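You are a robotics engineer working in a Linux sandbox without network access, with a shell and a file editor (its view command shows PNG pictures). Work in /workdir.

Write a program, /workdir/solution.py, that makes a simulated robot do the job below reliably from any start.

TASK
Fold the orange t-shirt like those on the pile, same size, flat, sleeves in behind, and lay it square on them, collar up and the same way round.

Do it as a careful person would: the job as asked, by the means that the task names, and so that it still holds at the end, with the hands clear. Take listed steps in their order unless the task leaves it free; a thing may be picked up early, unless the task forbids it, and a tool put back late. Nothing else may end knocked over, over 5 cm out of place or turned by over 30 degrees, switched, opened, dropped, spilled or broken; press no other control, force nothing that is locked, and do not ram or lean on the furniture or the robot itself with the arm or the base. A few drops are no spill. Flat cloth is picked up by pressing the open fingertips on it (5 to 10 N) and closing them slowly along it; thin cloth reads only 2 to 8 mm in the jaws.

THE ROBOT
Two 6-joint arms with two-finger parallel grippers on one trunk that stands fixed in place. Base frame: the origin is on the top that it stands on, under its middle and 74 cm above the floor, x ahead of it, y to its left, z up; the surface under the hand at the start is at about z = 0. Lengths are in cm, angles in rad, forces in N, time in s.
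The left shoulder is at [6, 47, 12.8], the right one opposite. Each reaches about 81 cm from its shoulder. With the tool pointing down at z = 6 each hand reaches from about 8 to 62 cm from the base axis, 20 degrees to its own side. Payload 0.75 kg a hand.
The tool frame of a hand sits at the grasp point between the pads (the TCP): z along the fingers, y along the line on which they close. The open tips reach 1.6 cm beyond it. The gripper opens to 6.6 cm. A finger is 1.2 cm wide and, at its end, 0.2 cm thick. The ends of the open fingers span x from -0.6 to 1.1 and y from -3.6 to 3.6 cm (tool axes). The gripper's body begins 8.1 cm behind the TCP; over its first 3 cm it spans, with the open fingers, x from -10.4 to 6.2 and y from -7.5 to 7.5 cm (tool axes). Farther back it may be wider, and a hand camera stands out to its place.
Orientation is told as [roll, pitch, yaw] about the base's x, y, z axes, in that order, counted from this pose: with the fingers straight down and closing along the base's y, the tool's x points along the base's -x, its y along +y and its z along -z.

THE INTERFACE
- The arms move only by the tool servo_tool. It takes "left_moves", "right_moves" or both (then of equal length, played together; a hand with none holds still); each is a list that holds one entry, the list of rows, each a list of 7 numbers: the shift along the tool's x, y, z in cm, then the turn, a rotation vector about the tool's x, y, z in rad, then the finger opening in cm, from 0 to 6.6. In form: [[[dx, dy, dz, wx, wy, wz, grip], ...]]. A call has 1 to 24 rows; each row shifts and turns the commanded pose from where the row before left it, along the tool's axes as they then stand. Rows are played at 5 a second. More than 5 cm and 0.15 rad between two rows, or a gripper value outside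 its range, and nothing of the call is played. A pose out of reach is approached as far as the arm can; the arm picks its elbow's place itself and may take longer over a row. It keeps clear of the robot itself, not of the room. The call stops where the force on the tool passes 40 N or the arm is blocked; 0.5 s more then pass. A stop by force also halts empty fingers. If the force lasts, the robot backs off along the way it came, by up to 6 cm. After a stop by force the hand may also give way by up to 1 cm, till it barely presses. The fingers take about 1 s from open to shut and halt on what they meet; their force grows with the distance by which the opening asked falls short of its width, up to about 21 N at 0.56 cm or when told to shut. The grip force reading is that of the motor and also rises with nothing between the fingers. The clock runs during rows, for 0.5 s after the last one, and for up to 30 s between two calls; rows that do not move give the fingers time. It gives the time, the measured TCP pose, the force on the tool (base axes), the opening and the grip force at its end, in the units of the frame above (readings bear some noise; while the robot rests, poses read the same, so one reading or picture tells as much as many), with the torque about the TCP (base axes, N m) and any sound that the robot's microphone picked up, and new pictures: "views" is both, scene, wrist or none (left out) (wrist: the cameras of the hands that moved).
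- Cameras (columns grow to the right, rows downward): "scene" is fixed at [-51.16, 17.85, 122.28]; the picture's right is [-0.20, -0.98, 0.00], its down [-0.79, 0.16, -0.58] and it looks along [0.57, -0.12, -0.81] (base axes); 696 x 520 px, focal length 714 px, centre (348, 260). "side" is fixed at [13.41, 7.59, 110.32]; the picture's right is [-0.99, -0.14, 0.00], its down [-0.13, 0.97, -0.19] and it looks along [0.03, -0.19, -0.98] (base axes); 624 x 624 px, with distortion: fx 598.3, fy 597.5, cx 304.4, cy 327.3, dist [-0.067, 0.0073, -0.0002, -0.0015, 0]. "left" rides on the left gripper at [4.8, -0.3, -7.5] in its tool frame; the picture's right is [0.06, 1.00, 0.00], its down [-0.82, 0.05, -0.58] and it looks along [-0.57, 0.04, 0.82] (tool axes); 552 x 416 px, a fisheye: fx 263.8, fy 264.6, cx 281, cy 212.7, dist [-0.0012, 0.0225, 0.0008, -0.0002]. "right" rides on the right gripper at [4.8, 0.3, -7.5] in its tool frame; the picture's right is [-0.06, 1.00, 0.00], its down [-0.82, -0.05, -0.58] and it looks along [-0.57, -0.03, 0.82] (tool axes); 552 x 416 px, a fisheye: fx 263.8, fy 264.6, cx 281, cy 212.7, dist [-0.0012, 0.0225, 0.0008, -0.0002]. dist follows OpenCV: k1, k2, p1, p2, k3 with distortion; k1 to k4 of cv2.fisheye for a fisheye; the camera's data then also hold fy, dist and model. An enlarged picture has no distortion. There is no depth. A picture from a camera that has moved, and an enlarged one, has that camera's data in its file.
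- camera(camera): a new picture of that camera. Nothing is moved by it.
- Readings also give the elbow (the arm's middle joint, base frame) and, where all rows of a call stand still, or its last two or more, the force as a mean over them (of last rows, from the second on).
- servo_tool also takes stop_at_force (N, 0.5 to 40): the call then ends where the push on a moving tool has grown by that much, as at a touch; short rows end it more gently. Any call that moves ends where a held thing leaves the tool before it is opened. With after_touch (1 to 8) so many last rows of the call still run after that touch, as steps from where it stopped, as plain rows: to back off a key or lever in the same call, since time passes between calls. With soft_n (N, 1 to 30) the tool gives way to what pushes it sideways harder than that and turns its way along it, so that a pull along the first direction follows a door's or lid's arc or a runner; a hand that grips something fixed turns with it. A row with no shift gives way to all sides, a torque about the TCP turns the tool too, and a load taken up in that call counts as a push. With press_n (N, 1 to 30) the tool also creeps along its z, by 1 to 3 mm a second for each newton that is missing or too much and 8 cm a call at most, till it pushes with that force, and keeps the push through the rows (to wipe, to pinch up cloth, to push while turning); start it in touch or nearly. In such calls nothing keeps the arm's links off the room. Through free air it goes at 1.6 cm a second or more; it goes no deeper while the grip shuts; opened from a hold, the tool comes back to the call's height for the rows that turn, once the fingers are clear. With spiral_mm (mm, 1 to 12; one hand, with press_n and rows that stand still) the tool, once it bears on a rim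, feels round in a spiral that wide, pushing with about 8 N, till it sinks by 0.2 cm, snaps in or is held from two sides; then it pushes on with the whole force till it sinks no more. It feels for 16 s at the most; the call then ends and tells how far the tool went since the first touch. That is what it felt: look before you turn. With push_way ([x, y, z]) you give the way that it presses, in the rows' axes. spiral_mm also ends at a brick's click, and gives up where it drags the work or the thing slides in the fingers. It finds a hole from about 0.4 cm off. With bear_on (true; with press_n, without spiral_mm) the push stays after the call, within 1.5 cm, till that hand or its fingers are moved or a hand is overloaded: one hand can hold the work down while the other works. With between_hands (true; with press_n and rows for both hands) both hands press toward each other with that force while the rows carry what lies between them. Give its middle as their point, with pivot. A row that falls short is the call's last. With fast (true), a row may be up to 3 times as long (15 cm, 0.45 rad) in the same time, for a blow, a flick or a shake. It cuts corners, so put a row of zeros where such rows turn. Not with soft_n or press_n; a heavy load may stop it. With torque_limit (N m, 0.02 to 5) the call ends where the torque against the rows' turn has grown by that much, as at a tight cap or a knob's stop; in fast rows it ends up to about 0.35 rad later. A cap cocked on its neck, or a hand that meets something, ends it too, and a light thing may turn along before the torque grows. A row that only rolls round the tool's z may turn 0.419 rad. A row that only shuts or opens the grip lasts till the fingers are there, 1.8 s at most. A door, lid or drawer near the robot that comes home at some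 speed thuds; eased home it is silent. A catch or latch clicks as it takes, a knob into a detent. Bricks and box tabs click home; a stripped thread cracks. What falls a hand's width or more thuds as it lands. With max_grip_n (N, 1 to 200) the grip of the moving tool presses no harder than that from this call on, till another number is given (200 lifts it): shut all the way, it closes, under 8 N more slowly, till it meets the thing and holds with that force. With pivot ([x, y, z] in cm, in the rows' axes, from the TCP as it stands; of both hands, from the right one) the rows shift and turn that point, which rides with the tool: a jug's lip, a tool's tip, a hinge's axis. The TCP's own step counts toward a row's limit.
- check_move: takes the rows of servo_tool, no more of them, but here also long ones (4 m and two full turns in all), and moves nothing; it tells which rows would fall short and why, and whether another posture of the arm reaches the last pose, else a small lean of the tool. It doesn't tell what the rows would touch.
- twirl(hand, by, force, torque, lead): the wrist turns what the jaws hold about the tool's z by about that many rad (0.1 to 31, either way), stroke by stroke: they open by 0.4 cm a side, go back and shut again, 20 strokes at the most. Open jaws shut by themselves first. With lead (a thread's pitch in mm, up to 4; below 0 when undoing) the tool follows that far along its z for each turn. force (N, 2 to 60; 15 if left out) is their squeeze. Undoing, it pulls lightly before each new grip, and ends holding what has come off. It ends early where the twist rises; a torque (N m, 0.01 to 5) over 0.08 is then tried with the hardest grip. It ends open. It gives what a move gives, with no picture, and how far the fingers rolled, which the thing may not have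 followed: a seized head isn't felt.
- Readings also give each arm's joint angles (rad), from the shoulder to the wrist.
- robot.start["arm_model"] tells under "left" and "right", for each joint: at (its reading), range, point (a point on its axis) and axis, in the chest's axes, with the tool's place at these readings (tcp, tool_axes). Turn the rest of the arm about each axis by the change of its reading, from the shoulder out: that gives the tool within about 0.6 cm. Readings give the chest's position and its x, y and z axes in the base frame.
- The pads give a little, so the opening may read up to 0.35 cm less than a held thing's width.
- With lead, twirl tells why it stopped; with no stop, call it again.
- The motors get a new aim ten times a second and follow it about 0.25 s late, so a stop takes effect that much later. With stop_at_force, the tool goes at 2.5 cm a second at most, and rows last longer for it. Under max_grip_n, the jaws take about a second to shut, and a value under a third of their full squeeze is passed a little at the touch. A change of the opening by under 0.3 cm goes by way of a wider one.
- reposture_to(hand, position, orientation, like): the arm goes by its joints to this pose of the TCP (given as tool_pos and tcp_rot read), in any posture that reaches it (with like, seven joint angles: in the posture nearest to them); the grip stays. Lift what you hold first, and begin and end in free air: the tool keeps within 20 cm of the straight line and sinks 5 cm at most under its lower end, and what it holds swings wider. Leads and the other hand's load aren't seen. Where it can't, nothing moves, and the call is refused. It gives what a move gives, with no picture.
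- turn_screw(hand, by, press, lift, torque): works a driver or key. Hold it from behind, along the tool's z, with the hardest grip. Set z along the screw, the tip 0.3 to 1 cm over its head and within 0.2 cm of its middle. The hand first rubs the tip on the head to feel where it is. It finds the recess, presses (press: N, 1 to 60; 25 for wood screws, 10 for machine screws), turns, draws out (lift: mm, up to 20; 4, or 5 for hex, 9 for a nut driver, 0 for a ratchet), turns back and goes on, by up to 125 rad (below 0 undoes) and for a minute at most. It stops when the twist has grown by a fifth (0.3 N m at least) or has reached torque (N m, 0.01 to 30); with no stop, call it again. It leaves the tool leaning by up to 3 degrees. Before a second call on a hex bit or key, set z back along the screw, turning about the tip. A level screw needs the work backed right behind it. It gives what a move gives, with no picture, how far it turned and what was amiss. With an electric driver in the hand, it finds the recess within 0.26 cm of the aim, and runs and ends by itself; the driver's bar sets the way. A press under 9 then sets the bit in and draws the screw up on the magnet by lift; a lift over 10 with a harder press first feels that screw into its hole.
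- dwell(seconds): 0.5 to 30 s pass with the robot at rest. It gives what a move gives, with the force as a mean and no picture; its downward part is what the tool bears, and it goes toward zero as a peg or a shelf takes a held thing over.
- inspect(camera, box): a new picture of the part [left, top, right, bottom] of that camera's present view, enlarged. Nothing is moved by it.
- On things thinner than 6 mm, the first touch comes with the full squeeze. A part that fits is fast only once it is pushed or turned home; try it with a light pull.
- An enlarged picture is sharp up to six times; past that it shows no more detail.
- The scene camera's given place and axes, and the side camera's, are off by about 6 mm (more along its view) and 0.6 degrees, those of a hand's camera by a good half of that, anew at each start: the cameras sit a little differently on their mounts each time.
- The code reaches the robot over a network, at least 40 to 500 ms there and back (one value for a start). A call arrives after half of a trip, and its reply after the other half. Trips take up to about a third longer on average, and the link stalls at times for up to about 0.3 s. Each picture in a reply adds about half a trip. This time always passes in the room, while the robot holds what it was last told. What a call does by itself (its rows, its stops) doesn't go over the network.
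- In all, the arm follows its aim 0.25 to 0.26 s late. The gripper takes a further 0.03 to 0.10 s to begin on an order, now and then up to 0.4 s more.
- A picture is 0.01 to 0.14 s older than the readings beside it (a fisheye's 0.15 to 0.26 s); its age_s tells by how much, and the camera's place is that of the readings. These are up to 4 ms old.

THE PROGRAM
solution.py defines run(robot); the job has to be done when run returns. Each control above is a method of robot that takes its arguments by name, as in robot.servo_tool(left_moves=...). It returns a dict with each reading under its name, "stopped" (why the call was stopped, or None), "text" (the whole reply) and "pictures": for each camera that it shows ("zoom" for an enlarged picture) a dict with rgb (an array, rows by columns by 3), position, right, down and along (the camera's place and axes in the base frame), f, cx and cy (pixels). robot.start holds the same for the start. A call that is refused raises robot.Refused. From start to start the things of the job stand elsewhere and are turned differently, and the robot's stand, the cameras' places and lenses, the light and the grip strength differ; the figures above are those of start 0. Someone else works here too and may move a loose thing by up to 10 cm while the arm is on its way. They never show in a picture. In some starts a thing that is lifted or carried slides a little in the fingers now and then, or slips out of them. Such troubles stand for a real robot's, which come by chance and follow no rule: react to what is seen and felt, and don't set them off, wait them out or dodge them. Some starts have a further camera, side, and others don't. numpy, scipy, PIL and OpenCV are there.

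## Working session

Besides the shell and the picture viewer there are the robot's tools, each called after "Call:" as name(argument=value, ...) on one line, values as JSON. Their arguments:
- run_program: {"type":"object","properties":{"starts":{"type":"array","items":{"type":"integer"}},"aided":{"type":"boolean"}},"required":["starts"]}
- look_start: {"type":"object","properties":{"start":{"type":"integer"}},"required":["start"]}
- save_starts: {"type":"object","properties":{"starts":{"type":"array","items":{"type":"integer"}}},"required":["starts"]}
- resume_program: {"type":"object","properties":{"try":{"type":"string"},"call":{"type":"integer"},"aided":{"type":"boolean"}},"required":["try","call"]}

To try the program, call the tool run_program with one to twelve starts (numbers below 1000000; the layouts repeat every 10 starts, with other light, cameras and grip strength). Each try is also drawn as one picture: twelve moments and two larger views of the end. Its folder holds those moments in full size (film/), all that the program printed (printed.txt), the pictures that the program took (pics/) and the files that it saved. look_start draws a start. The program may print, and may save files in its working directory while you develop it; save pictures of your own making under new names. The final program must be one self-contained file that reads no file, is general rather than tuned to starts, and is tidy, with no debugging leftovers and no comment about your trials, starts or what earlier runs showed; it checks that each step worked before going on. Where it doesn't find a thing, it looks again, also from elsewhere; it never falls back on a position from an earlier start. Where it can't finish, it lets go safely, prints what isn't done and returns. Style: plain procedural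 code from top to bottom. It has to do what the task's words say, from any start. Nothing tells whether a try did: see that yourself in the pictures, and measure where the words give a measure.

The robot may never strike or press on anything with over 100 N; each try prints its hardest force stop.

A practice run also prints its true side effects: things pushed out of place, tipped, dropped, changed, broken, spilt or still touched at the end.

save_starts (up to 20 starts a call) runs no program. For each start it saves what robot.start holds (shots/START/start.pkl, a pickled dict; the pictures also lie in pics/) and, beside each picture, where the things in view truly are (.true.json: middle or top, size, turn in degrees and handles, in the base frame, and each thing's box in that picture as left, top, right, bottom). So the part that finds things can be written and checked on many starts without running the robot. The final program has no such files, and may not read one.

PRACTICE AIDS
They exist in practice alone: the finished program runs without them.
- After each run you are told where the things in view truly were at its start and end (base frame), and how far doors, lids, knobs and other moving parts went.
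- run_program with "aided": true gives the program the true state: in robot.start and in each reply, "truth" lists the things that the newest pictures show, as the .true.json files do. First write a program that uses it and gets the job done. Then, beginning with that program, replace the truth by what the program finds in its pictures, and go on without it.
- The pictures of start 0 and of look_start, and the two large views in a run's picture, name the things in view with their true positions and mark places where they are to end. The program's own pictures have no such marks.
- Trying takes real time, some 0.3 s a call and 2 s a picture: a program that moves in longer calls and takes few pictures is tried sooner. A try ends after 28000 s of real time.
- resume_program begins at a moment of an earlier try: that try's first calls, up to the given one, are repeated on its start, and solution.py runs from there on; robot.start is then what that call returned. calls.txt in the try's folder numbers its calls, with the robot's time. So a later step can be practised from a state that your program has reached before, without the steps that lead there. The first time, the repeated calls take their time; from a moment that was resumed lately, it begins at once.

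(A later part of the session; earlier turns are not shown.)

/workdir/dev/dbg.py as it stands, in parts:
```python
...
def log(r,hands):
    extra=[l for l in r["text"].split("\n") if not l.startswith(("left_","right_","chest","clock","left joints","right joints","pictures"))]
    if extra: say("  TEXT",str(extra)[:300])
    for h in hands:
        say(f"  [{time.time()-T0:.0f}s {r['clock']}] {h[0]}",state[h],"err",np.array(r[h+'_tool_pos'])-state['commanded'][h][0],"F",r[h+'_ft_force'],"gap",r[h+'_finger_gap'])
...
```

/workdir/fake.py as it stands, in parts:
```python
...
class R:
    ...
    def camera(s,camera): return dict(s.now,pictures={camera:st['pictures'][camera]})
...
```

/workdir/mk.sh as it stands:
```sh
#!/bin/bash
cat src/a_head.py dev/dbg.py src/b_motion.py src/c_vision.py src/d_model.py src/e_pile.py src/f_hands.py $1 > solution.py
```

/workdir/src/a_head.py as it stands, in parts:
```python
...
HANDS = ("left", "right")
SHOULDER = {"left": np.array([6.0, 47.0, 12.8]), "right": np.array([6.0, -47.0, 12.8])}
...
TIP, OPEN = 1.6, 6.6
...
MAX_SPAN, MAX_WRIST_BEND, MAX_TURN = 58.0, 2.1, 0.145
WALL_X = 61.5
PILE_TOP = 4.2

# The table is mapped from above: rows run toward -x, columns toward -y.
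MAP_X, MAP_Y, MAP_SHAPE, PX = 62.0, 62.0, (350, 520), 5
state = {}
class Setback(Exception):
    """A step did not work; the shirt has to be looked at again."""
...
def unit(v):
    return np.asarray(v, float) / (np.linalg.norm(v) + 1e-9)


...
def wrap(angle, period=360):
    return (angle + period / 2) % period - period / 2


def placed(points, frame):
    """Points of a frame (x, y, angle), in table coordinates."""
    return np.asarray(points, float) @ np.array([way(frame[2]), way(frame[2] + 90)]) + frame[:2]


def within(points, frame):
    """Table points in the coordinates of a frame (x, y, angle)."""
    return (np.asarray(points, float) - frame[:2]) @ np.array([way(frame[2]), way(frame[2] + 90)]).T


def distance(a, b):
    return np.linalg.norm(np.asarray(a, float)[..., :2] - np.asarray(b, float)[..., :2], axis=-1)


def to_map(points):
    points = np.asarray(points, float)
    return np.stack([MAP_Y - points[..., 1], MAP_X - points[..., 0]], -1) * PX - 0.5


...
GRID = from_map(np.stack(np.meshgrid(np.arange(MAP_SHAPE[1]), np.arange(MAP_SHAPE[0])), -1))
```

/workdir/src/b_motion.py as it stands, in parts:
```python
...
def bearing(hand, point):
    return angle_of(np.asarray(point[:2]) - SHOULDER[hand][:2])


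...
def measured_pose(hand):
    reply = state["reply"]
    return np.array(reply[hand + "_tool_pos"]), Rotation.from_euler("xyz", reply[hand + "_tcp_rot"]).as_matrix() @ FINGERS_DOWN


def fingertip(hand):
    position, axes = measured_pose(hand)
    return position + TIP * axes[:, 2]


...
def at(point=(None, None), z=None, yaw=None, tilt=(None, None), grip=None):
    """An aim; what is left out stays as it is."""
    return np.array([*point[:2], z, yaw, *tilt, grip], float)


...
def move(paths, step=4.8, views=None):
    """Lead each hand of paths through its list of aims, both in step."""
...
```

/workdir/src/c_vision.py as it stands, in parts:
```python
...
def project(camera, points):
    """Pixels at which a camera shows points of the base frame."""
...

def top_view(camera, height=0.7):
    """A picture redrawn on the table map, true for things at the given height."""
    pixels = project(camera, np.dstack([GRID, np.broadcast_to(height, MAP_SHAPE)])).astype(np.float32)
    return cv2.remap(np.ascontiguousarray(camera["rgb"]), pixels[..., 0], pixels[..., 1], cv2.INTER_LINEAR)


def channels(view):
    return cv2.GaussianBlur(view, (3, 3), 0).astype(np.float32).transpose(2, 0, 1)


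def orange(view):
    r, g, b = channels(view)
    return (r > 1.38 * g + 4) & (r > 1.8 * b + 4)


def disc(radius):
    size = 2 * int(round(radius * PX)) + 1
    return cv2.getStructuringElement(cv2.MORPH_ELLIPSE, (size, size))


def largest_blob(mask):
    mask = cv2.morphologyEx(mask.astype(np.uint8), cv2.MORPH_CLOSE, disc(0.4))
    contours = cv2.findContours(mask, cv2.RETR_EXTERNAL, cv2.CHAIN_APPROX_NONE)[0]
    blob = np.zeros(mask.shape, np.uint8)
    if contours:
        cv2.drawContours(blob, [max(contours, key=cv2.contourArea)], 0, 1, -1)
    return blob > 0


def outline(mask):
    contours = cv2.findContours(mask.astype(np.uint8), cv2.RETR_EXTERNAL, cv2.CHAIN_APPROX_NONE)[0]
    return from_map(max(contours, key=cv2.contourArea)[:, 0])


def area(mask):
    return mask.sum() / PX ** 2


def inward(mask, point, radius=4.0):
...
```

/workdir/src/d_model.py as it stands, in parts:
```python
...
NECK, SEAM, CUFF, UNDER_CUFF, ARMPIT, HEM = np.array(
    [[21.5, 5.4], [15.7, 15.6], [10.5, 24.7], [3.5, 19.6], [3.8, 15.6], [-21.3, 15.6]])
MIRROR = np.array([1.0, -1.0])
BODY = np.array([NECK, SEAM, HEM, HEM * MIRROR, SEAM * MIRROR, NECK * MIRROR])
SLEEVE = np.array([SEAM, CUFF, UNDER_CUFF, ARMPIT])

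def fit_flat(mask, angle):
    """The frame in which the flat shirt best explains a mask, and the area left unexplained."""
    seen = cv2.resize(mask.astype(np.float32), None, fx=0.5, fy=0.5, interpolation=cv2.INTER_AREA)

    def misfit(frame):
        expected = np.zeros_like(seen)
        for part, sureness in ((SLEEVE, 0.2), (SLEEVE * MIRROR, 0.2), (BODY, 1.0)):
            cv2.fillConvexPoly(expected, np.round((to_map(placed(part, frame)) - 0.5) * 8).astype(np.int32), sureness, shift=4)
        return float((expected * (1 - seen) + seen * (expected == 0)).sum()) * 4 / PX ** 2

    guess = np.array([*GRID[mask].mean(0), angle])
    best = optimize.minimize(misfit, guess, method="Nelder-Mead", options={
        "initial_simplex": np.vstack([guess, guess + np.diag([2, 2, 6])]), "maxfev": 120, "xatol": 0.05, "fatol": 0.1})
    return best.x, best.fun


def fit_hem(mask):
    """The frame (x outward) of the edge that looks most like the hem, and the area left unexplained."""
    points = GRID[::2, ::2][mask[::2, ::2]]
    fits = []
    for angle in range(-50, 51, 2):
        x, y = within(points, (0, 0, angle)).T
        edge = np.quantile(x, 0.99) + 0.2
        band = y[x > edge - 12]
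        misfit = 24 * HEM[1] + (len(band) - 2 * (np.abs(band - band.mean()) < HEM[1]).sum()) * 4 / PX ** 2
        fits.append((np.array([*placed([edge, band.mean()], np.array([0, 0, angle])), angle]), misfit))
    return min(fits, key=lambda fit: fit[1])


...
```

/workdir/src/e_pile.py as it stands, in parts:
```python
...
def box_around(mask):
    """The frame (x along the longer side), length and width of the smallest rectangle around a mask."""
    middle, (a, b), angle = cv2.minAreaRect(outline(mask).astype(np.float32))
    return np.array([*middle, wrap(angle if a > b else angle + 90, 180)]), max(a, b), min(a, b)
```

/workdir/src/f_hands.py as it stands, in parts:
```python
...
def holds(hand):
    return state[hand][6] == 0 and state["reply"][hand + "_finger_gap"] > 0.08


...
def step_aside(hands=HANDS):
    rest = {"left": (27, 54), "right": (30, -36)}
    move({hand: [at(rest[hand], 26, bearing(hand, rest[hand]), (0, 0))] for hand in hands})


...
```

View /workdir/v/a.png

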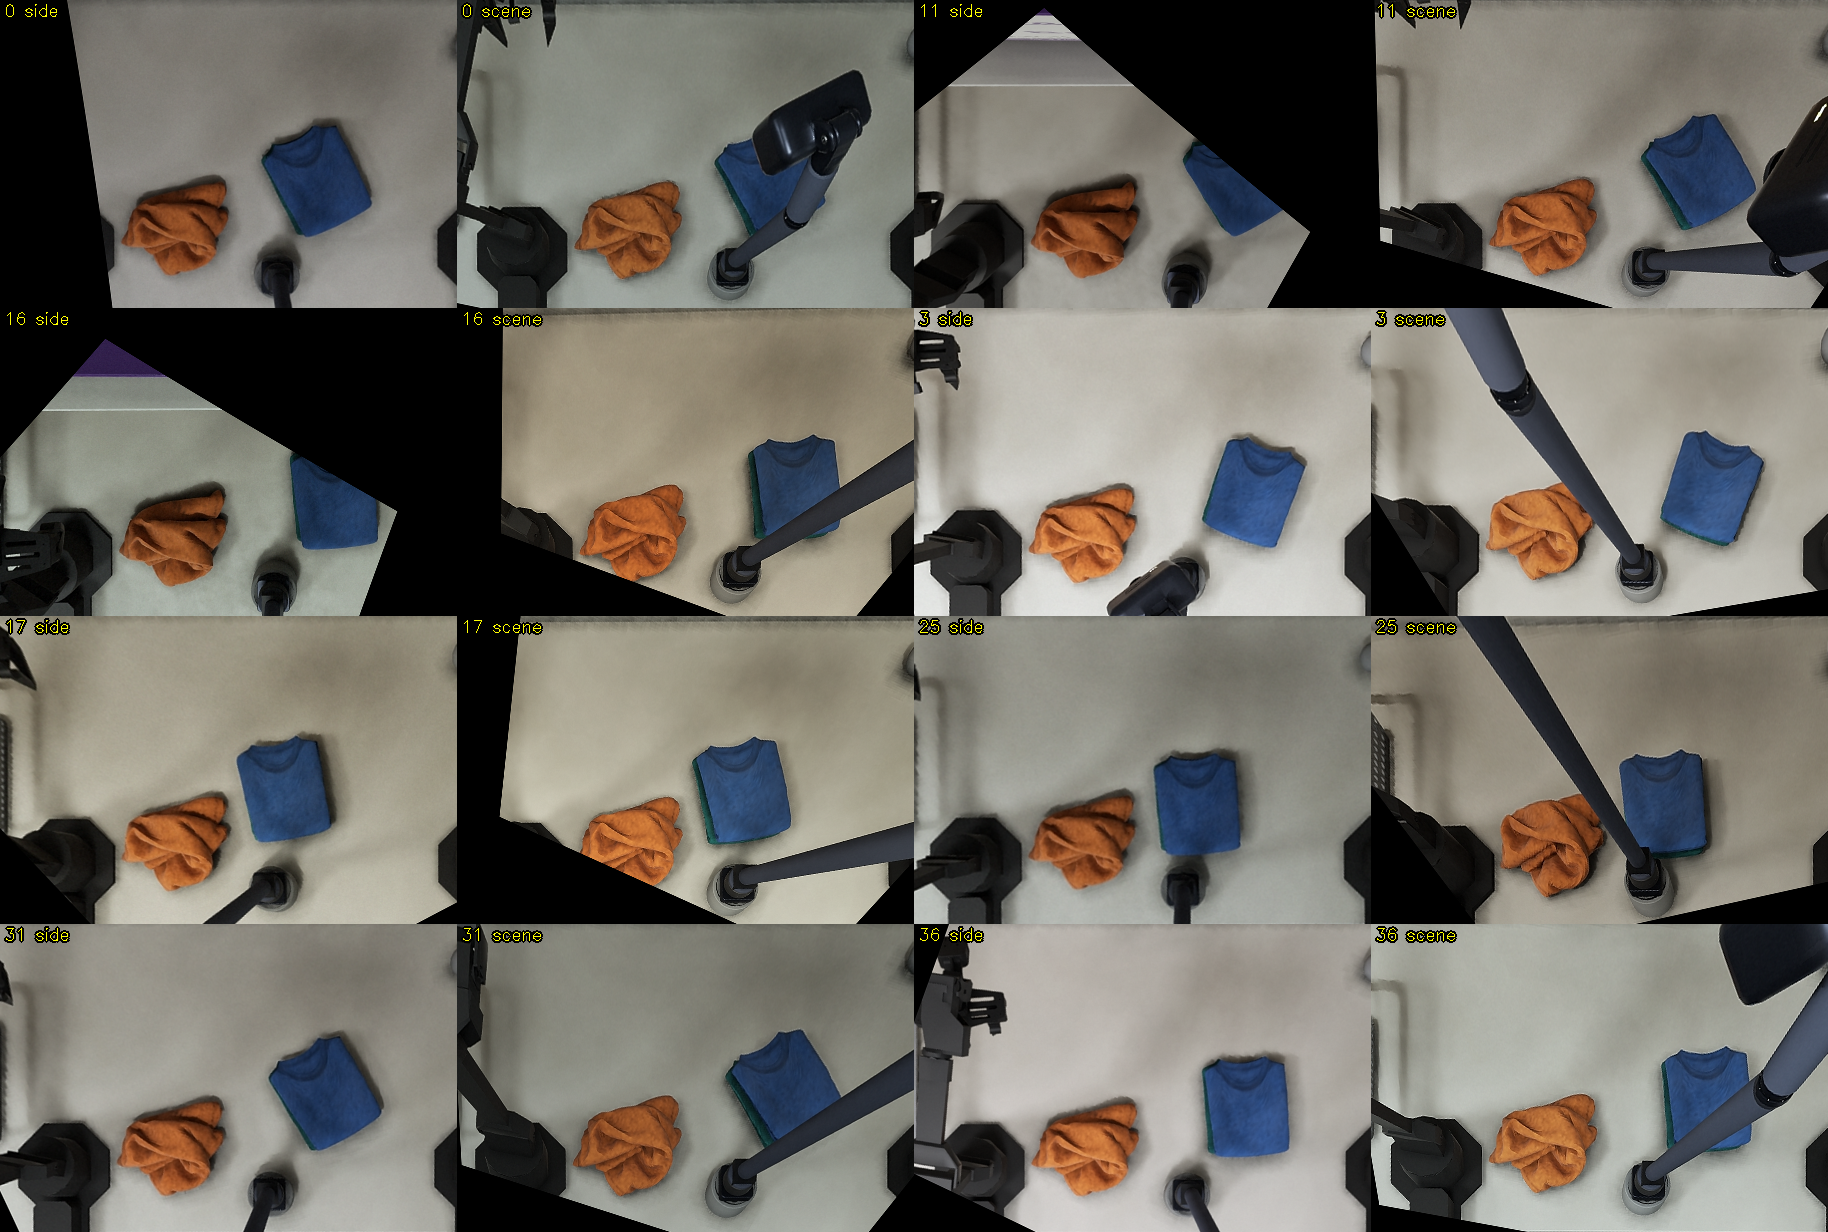

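```bash
cd /workdir && grep -n "press_n" dev/*.py | cut -c1-200 | head -5; python - <<'E'
import glob,re,numpy as np
S={'l':(6,47),'r':(6,-47)}
rows=[]
for f in glob.glob('runs/010_start*/log.txt'):
    last={}
    for l in open(f):
        m=re.match(r'\s+\[\d+s ([\d.]+)\] (\w) (\[.*?\]) err (\[.*?\]) F (\[.*?\]) gap (.*)',l)
        if not m: continue
        h=m[2];a,e,F=map(eval,m.group(3,4,5));g=float(m[6]);r=np.hypot(a[0]-S[h][0],a[1]-S[h][1])
        if h in last and a[6]==0: rows.append(last.pop(h)+[a[2],a[2]+e[2],F[2],g])
        last.pop(h,None)
        if a[2]==-0.2 and a[6]>3: last[h]=[r,np.hypot(a[4],a[5]),a[2]+e[2],F[2]]
R=np.array(rows)
for lo,hi in((15,25),(25,32),(32,40),(40,50),(50,58),(58,64),(64,75)):
    k=R[(R[:,0]>=lo)&(R[:,0]<hi)]
    print(lo,hi,len(k),'tilt',k[:,1].mean().round(),'z',np.percentile(k[:,2],[0,50,100]).round(1),'F',np.percentile(k[:,3],[0,50,100]).round(),'| z',np.percentile(k[:,5],[0,50,100]).round(1),'F',np.percentile(k[:,6],[0,50,100]).round(),'empty',(k[:,7]<.1).sum())
print(R[R[:,7]<.1].round(1))
E
```

```text
dev/e1.py:15:    r=move(left=(None,None,0),minrows=8,hold=2,press_n=6); print(r["text"])
15 25 3 tilt 0.0 z [0.2 0.3 0.4] F [25. 27. 28.] | z [0.3 0.3 0.4] F [21. 23. 24.] empty 0
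25 32 1 tilt 0.0 z [0.1 0.1 0.1] F [22. 22. 22.] | z [0.2 0.2 0.2] F [22. 22. 22.] empty 0
32 40 19 tilt 0.0 z [0.1 0.4 0.6] F [13. 19. 27.] | z [0.1 0.3 0.5] F [15. 17. 22.] empty 0
40 50 16 tilt 0.0 z [0.1 0.3 0.6] F [ 6. 17. 23.] | z [0.  0.3 0.5] F [10. 17. 23.] empty 0
50 58 27 tilt 8.0 z [-0.2  0.3  0.9] F [ 3. 13. 20.] | z [-0.3  0.3  1.2] F [ 6. 12. 19.] empty 0
58 64 19 tilt 21.0 z [0.3 0.7 1.3] F [ 8. 13. 18.] | z [0.1 0.5 1.2] F [ 8. 10. 13.] empty 2
64 75 18 tilt 29.0 z [0.1 0.8 1.4] F [ 6. 11. 21.] | z [0.1 0.7 1.3] F [ 8. 10. 15.] empty 0
[[61.4 14.5  0.6 10.6 -0.3  0.1  8.8  0. ]
 [61.4 14.5  0.7 10.8 -0.6  0.1  9.   0. ]]
```

```bash
cd /workdir && mkdir -p old && cp -r src old/src_010 && cp dev/dbg.py old/ && python - <<'E'
import re
a=open('src/a_head.py').read()
a=a.replace('''WALL_X = 61.5
PILE_TOP = 4.2
''','''WALL_X, SHELF_X, SHELF_Z, POST_HEIGHT = 61.5, 45.5, 65.0, 48.0
PILE_TOP = 4.2
''')
open('src/a_head.py','w').write(a)
c=open('src/c_vision.py').read()
i=c.index('def top_view');j=c.index('def channels')
c=c[:i]+c[j:]
i=c.index('def orange');j=c.index('def disc')
c=c[:i]+'''def orange(view):
    r, g, b = channels(view)
    return (r > 1.38 * g + 4) & (r > 1.8 * b + 4)


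def yellow(view):
    r, g, b = channels(view)
    return (g > 1.45 * b + 4) & (r > g) & ~orange(view)


def shirt_colours(view):
    return orange(view) | yellow(view)


def pile_colour(view):
    """What has the colour of the largest dyed thing that is not orange."""
    colours = channels(view).transpose(1, 2, 0) + 4
    tint = np.log(colours) - np.log(colours).mean(-1, keepdims=True)
    tint -= np.median(tint[colours.min(-1) >= np.quantile(colours.min(-1), 0.8)], axis=0)
    strength = np.linalg.norm(tint, axis=-1)
    dyed = opened((strength > 0.3) & (tint[..., 0] < 0.1) & (colours.max(-1) > 40), 0.6)
    if not dyed.any():
        return dyed
    own = np.median(tint[largest_blob(dyed)], axis=0)
    return opened(dyed & (tint @ unit(own) > 0.93 * strength) & (strength > 0.55 * np.linalg.norm(own)), 0.6)


'''+c[j:]
c=c.replace('''def largest_blob''','''def opened(mask, radius):
    return cv2.morphologyEx(mask.astype(np.uint8), cv2.MORPH_OPEN, disc(radius)) > 0


def widened(mask, radius):
    return cv2.dilate(mask.astype(np.uint8), disc(radius)) > 0


def shifted(mask, shift):
    return ndimage.shift(mask, -np.asarray(shift) * PX, order=0)


def hull(mask):
    filled = np.zeros(mask.shape, np.uint8)
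    if mask.any():
        cv2.fillConvexPoly(filled, cv2.convexHull(cv2.findNonZero(mask.astype(np.uint8))), 1)
    return filled > 0


def largest_blob''')
c+='''def top_view(name, camera, height):
    """A picture redrawn on the table map, true for things at the given height, and where nothing hides these."""
    eye = np.asarray(camera["position"])
    rays = np.dstack([GRID, np.full(MAP_SHAPE, height)]) - eye
    view = cv2.remap(np.ascontiguousarray(camera["rgb"]), project(camera, eye + rays).astype(np.float32), None, cv2.INTER_LINEAR)
    if name in HANDS:
        position, axes = measured_pose(name)
        eye, rays = (eye - position) @ axes, rays @ axes
        at_tips = eye + rays * ((TIP - eye[2]) / np.maximum(rays[..., 2:], 1e-3))
        hidden = (at_tips[..., 0] < 1.0) & (np.abs(at_tips[..., 1]) > state["reply"][name + "_finger_gap"] / 2 - 0.6)
    else:
        past_post = np.clip(-(rays[..., :2] @ eye[:2]) / ((rays[..., :2] ** 2).sum(-1) + 1e-6), 1 - POST_HEIGHT / eye[2], 1)
        hidden = distance(eye + rays * past_post[..., None], (0, 0)) < 2.8
        hidden |= eye[0] + rays[..., 0] * (1 - SHELF_Z / eye[2]) > SHELF_X
    colours = channels(view)
    light = colours.max(0)
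    dark = (light < 0.35 * np.quantile(light, 0.9)) & (np.ptp(colours, axis=0) < 0.35 * light + 6)
    return view, ~hidden & ~widened(opened(dark, 0.8), 0.6)


def offset(mask, known, other, weight, reach=4):
    """How far a second view of a thing lies from the first, and the weighted area on which they still differ."""
    def overlap(first, second):
        return cv2.matchTemplate(np.pad(first, reach * PX).astype(np.float32), (second * weight).astype(np.float32), cv2.TM_CCORR)

    mismatch = (overlap(mask & known, ~other) + overlap(~mask & known, other)) / PX ** 2
    shifts = np.stack(np.indices(mismatch.shape), -1) / PX - reach
    best = np.unravel_index(np.argmin(mismatch + 0.25 * (shifts ** 2).sum(-1)), mismatch.shape)
    return shifts[best], float(mismatch[best])


'''
open('src/c_vision.py','w').write(c)
open('src/e_pile.py','w').write('''def box_around(mask, angle=None):
    """The frame, length and width of the smallest rectangle around a mask; x is near the angle or along the longer side."""
    middle, (length, width), turn = cv2.minAreaRect(outline(mask).astype(np.float32))
    if angle is None:
        angle = turn + 90 * (length < width)
    if abs(wrap(turn - angle, 180)) > 45:
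        length, width = width, length
    return np.array([*middle, angle + wrap(turn - angle, 90)]), length, width


# ---------------------------------------------------------------- looking

def fixed_cameras():
    """The fixed cameras, the one that shows the work best coming first."""
    pictures = state["robot"].start["pictures"]
    work = (np.abs(GRID - [34, 6]) < [25, 32]).all(-1)
    return sorted((name for name in ("side", "scene") if name in pictures),
                  key=lambda name: top_view(name, pictures[name], 0)[1][work].mean() + 0.25 * (name == "side"), reverse=True)


def survey(colours, height, what):
    """Map a thing by its colours, from more and more places until all of it has been seen."""
    found, known = np.zeros(MAP_SHAPE, bool), np.zeros(MAP_SHAPE, bool)
    holding = [fingertip(hand) for hand in HANDS if holds(hand)]
    matters = np.all([distance(GRID, point) > radius for point, radius in
                      [((0, 0), 7), *[(point, 13) for point in SHOULDER.values()], *[(point, 18) for point in holding]]], axis=0)
    missing = found
    for source in state["cameras"] + ([] if holding else [(32, 20), (32, -14)]):
        name = source
        if source not in state["cameras"]:
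            spot = GRID[largest_blob(missing)].mean(0) if missing.any() else np.array(source)
            spot = np.clip(spot, (18, -28), (48, 30))
            name = "left" if spot[1] > 0 else "right"
            move({name: [at(z=28, grip=OPEN), at(spot, yaw=bearing(name, spot), tilt=(0, 0)), at()]})
        reply = state["robot"].camera(camera=name)
        keep(state.pop("label", "more"), reply)  #dbg
        view, free = top_view(name, reply["pictures"][name], height)
        if name in HANDS:
            step_aside([name])
        part = opened(colours(view) & free, 0.2)
        if found.any():
            shift, _ = offset(found, known, part, free & widened(missing, 8))
            part, free = shifted(part, -shift), shifted(free, -shift)
        else:
            state["view"] = view
        found, known = found | part & ~known, known | free
        pieces = ndimage.label(widened(found, 0.4) | ~known)[0]
        thing = found & np.isin(pieces, pieces[largest_blob(found) & found][:1])
        mask = largest_blob(thing | hull(thing) & ~known)
        missing = widened(mask, 1.0) & ~known & matters
        if area(mask) > 120 and area(missing) < 4:
            break
    if area(mask) < 120:
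        raise Setback(f"{what} is nowhere to be seen")
    return mask


def find_shirt(height=0.7):
    return survey(shirt_colours, height, "the orange shirt")


def shows_print(shirt):
    """Whether the print on the shirt's front was in the latest view."""
    return area(opened(yellow(state["view"]), 0.6) & shirt) > 6


def find_pile():
    """The top shirt of the pile: its frame (x toward the collar, where it is narrower), size and outline."""
    mask = survey(pile_colour, PILE_TOP - 0.5, "the pile")
    frame, length, width = box_around(mask)
    along = within(GRID[mask], frame)[:, 0]
    frame[2] = wrap(frame[2] + 180 * ((along > length / 2 - 2).sum() > (along < 2 - length / 2).sum()))
    say("pile", frame, length, width)  #dbg
    return {"frame": frame, "length": length + ROUNDED_EDGES, "width": width + ROUNDED_EDGES, "mask": mask}


''')
a=open('src/a_head.py').read()
a=a.replace("PILE_TOP = 4.2\n","PILE_TOP, ROUNDED_EDGES = 4.2, 0.9\n")
open('src/a_head.py','w').write(a)
d=open('src/d_model.py').read()
i=d.index('def fit_flat');j=d.index('def fit_hem')
d=d[:i]+'''def fit_flat(mask, guess, sleeves, counts=True):
    """The frame near a guess in which the flat shirt best explains a mask, and the area left unexplained.

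    sleeves tells how surely these lie spread out, counts which part of the map is compared.
    """
    seen, weight = (cv2.resize(np.broadcast_to(m, MAP_SHAPE).astype(np.float32), None, fx=0.5, fy=0.5, interpolation=cv2.INTER_AREA)
                    for m in (mask, counts))

    def misfit(frame):
        expected = np.zeros_like(seen)
        for part, sureness in ((SLEEVE, sleeves), (SLEEVE * MIRROR, sleeves), (BODY, 1.0)):
            cv2.fillConvexPoly(expected, np.round((to_map(placed(part, frame)) - 0.5) * 8).astype(np.int32), sureness, shift=4)
        return float((weight * (expected * (1 - seen) + seen * (expected == 0))).sum()) * 4 / PX ** 2

    for _ in range(2):
        best = optimize.minimize(misfit, guess, method="Nelder-Mead", options={
            "initial_simplex": np.vstack([guess, guess + np.diag([3, 3, 8])]), "maxfev": 120, "xatol": 0.05, "fatol": 0.1})
        guess = best.x
    return best.x, best.fun


'''+d[j:]
open('src/d_model.py','w').write(d)
E
cat > lib.py <<'E'
import pickle,glob,sys,os,time
for f in 'a_head b_motion c_vision d_model e_pile'.split(): exec(open(f'/workdir/src/{f}.py').read())
def say(*a): pass
def keep(*a,**k): pass
def mask_of(f,h=0.7):
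    d=pickle.load(open(f,'rb'));n='side' if 'side' in d['pictures'] else list(d['pictures'])[0]
    v,k=top_view(n,d['pictures'][n],h);state['view']=v
    m=largest_blob(shirt_colours(v)&k)
    return largest_blob(m|hull(m)&~k),k,d['truth']
E
cat > t.py <<'E'
exec(open('lib.py').read())
for f in sorted(glob.glob('runs/0[01][80]_start*/s*_diag.pkl'))+sorted(glob.glob('runs/010_start*/s*_rect.pkl'))+sorted(glob.glob('runs/010_start[0-4]/s*_dragged.pkl')):
    m,k,t=mask_of(f);far=GRID[...,0]>37
    y=GRID[m&far][:,1].mean();o=[]
    for s in (1,-1):
        fr,mis=fit_flat(m,np.array([34,y,55.*s]),1.0,far);o+=[fr.round(0),round(mis)]
        if s==1: u=placed(CUFF,fr)
    h,hm=fit_hem(m)
    print(f[5:-4],round(area(m&far)),*o,'hem',h.round(),round(hm),(u-t['own_corners'][2][:2]).round(1))
E
time python t.py
```

```text
008_start1/s04_diag 409 [30. 11. 39.] 35 [ 30.  15. -57.] 138 hem [52. 14. 10.] 54 [-27.2  37. ]
008_start10/s04_diag 457 [31.  9. 40.] 26 [ 31.  15. -59.] 129 hem [52. 12.  6.] 53 [-26.1  36.4]
008_start2/s04_diag 377 [29. 11. 42.] 19 [ 30.  16. -59.] 134 hem [49. 17. 22.] 40 [-31.3  35.8]
008_start23/s04_diag 387 [30. 13. 39.] 52 [ 30.  16. -51.] 134 hem [51. 16. 12.] 53 [-29.3  37.1]
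008_start3/s04_diag 412 [30. 11. 41.] 55 [ 31.  15. -45.] 139 hem [52. 15. 14.] 52 [-30.6  36.9]
008_start5/s04_diag 427 [30. 11. 44.] 47 [ 31.  15. -50.] 132 hem [53. 16. 16.] 62 [-30.9  34.7]
008_start6/s04_diag 437 [30. 12. 38.] 34 [ 32.  16. -56.] 135 hem [47. 25. 46.] 54 [-27.5  37.1]
008_start7/s04_diag 422 [30. 11. 48.] 53 [ 31.  16. -52.] 107 hem [50. 18. 20.] 56 [-32.9  33.1]
008_start8/s04_diag 455 [31. 10. 41.] 55 [ 31.  15. -54.] 106 hem [48. 23. 46.] 64 [-22.3  36. ]
008_start9/s04_diag 418 [30. 11. 40.] 44 [ 31.  15. -52.] 133 hem [47. 24. 46.] 59 [-28.4  36.4]
010_start0/s04_diag 474 [32. 11. 38.] 28 [ 33.  15. -52.] 152 hem [53. 14. 10.] 53 [-28.3  36.6]
010_start1/s04_diag 434 [31. 11. 38.] 31 [ 30.  15. -59.] 144 hem [52. 16. 18.] 53 [-26.5  36.9]
010_start2/s04_diag 440 [31.  9. 42.] 30 [ 31.  15. -56.] 118 hem [52. 13.  8.] 56 [-27.1  34.7]
010_start22/s04_diag 451 [31. 11. 39.] 33 [ 32.  15. -55.] 139 hem [53. 15. 10.] 56 [-27.1  36.3]
010_start23/s04_diag 424 [30. 10. 41.] 19 [ 31.  16. -56.] 141 hem [51. 14. 12.] 50 [-29.9  36.1]
010_start3/s04_diag 397 [30. 11. 44.] 43 [ 29.  15. -50.] 131 hem [51. 17. 22.] 54 [-31.7  35.4]
010_start4/s04_diag 495 [32. 12. 37.] 31 [ 32.  16. -52.] 144 hem [48. 25. 46.] 56 [-24.3  37.4]
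010_start5/s04_diag 415 [30. 12. 40.] 42 [ 31.  15. -44.] 130 hem [52. 16. 14.] 51 [-27.9  36.2]
010_start6/s04_diag 417 [30. 11. 43.] 23 [ 31.  16. -57.] 141 hem [51. 16. 16.] 46 [-31.6  34.6]
010_start7/s04_diag 447 [31. 11. 48.] 47 [ 31.  15. -52.] 136 hem [51. 18. 18.] 54 [-32.3  32.2]
010_start8/s04_diag 458 [31. 12. 41.] 45 [ 32.  16. -51.] 129 hem [53. 16. 10.] 58 [-27.8  37. ]
010_start9/s04_diag 442 [31. 11. 41.] 29 [ 31.  15. -56.] 135 hem [52. 15. 12.] 54 [-28.5  35.3]
010_start1/s06_rect 277 [25.  3. 47.] 39 [ 25.   4. -19.] 69 hem [46. 10. 18.] 17 [-11.4  42.3]
010_start2/s06_rect 252 [24.  3. 41.] 23 [ 24.   1. -16.] 52 hem [45.  7. 12.] 16 [-10.6  43.9]
010_start22/s06_rect 327 [26.  4. 42.] 34 [ 26.   4. -18.] 66 hem [47.  9. 14.] 8 [-8.6 44. ]
010_start23/s06_rect 284 [25.  5. 47.] 34 [ 25.   4. -16.] 73 hem [46. 11. 18.] 13 [-10.9  43.5]
010_start3/s06_rect 214 [23.  5. 46.] 26 [ 23.   5. -10.] 61 hem [44. 11. 20.] 18 [-11.8  44.5]
010_start4/s06_rect 273 [24.  5. 38.] 33 [ 25.   4. -19.] 42 hem [46.  8. 10.] 7 [-11.   46.7]
010_start5/s06_rect 243 [24.  4. 44.] 24 [ 24.   3. -12.] 58 hem [45.  9. 16.] 14 [-12.5  42.3]
010_start6/s06_rect 215 [23.  5. 48.] 21 [23.  6. -6.] 54 hem [44. 11. 16.] 22 [-16.   39.7]
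010_start7/s06_rect 235 [23.  5. 43.] 38 [ 24.   4. -20.] 57 hem [45. 10. 16.] 18 [-12.1  42.5]
010_start8/s06_rect 307 [26.  8. 36.] 36 [ 26.   6. -22.] 51 hem [47. 10. 10.] 13 [-6.2 46.6]
010_start9/s06_rect 256 [24.  5. 40.] 28 [ 24.   3. -18.] 49 hem [45.  8. 12.] 11 [-10.8  44.4]
010_start0/s02_dragged 331 [26. 14. 26.] 80 [ 28.  14. -88.] 65 hem [47. 17. 16.] 72 [-12.6  42.2]
010_start1/s02_dragged 419 [30. 12. 61.] 106 [ 29.  14. -16.] 26 hem [50. 20. 16.] 48 [-23.7  32.4]
010_start2/s02_dragged 413 [30. 13. 56.] 100 [ 29.  15. -16.] 38 hem [50. 20. 16.] 47 [-20.7  37. ]
010_start3/s02_dragged 379 [29. 13. 58.] 105 [ 28.  16. -24.] 36 hem [50. 19. 10.] 56 [-25.8  33. ]
010_start4/s02_dragged 481 [30. 16. 13.] 69 [30. 14. -9.] 53 hem [50. 22. 18.] 67 [-1.8 45.1]
real	0m9.883s
user	0m8.044s
sys	0m0.893s
```

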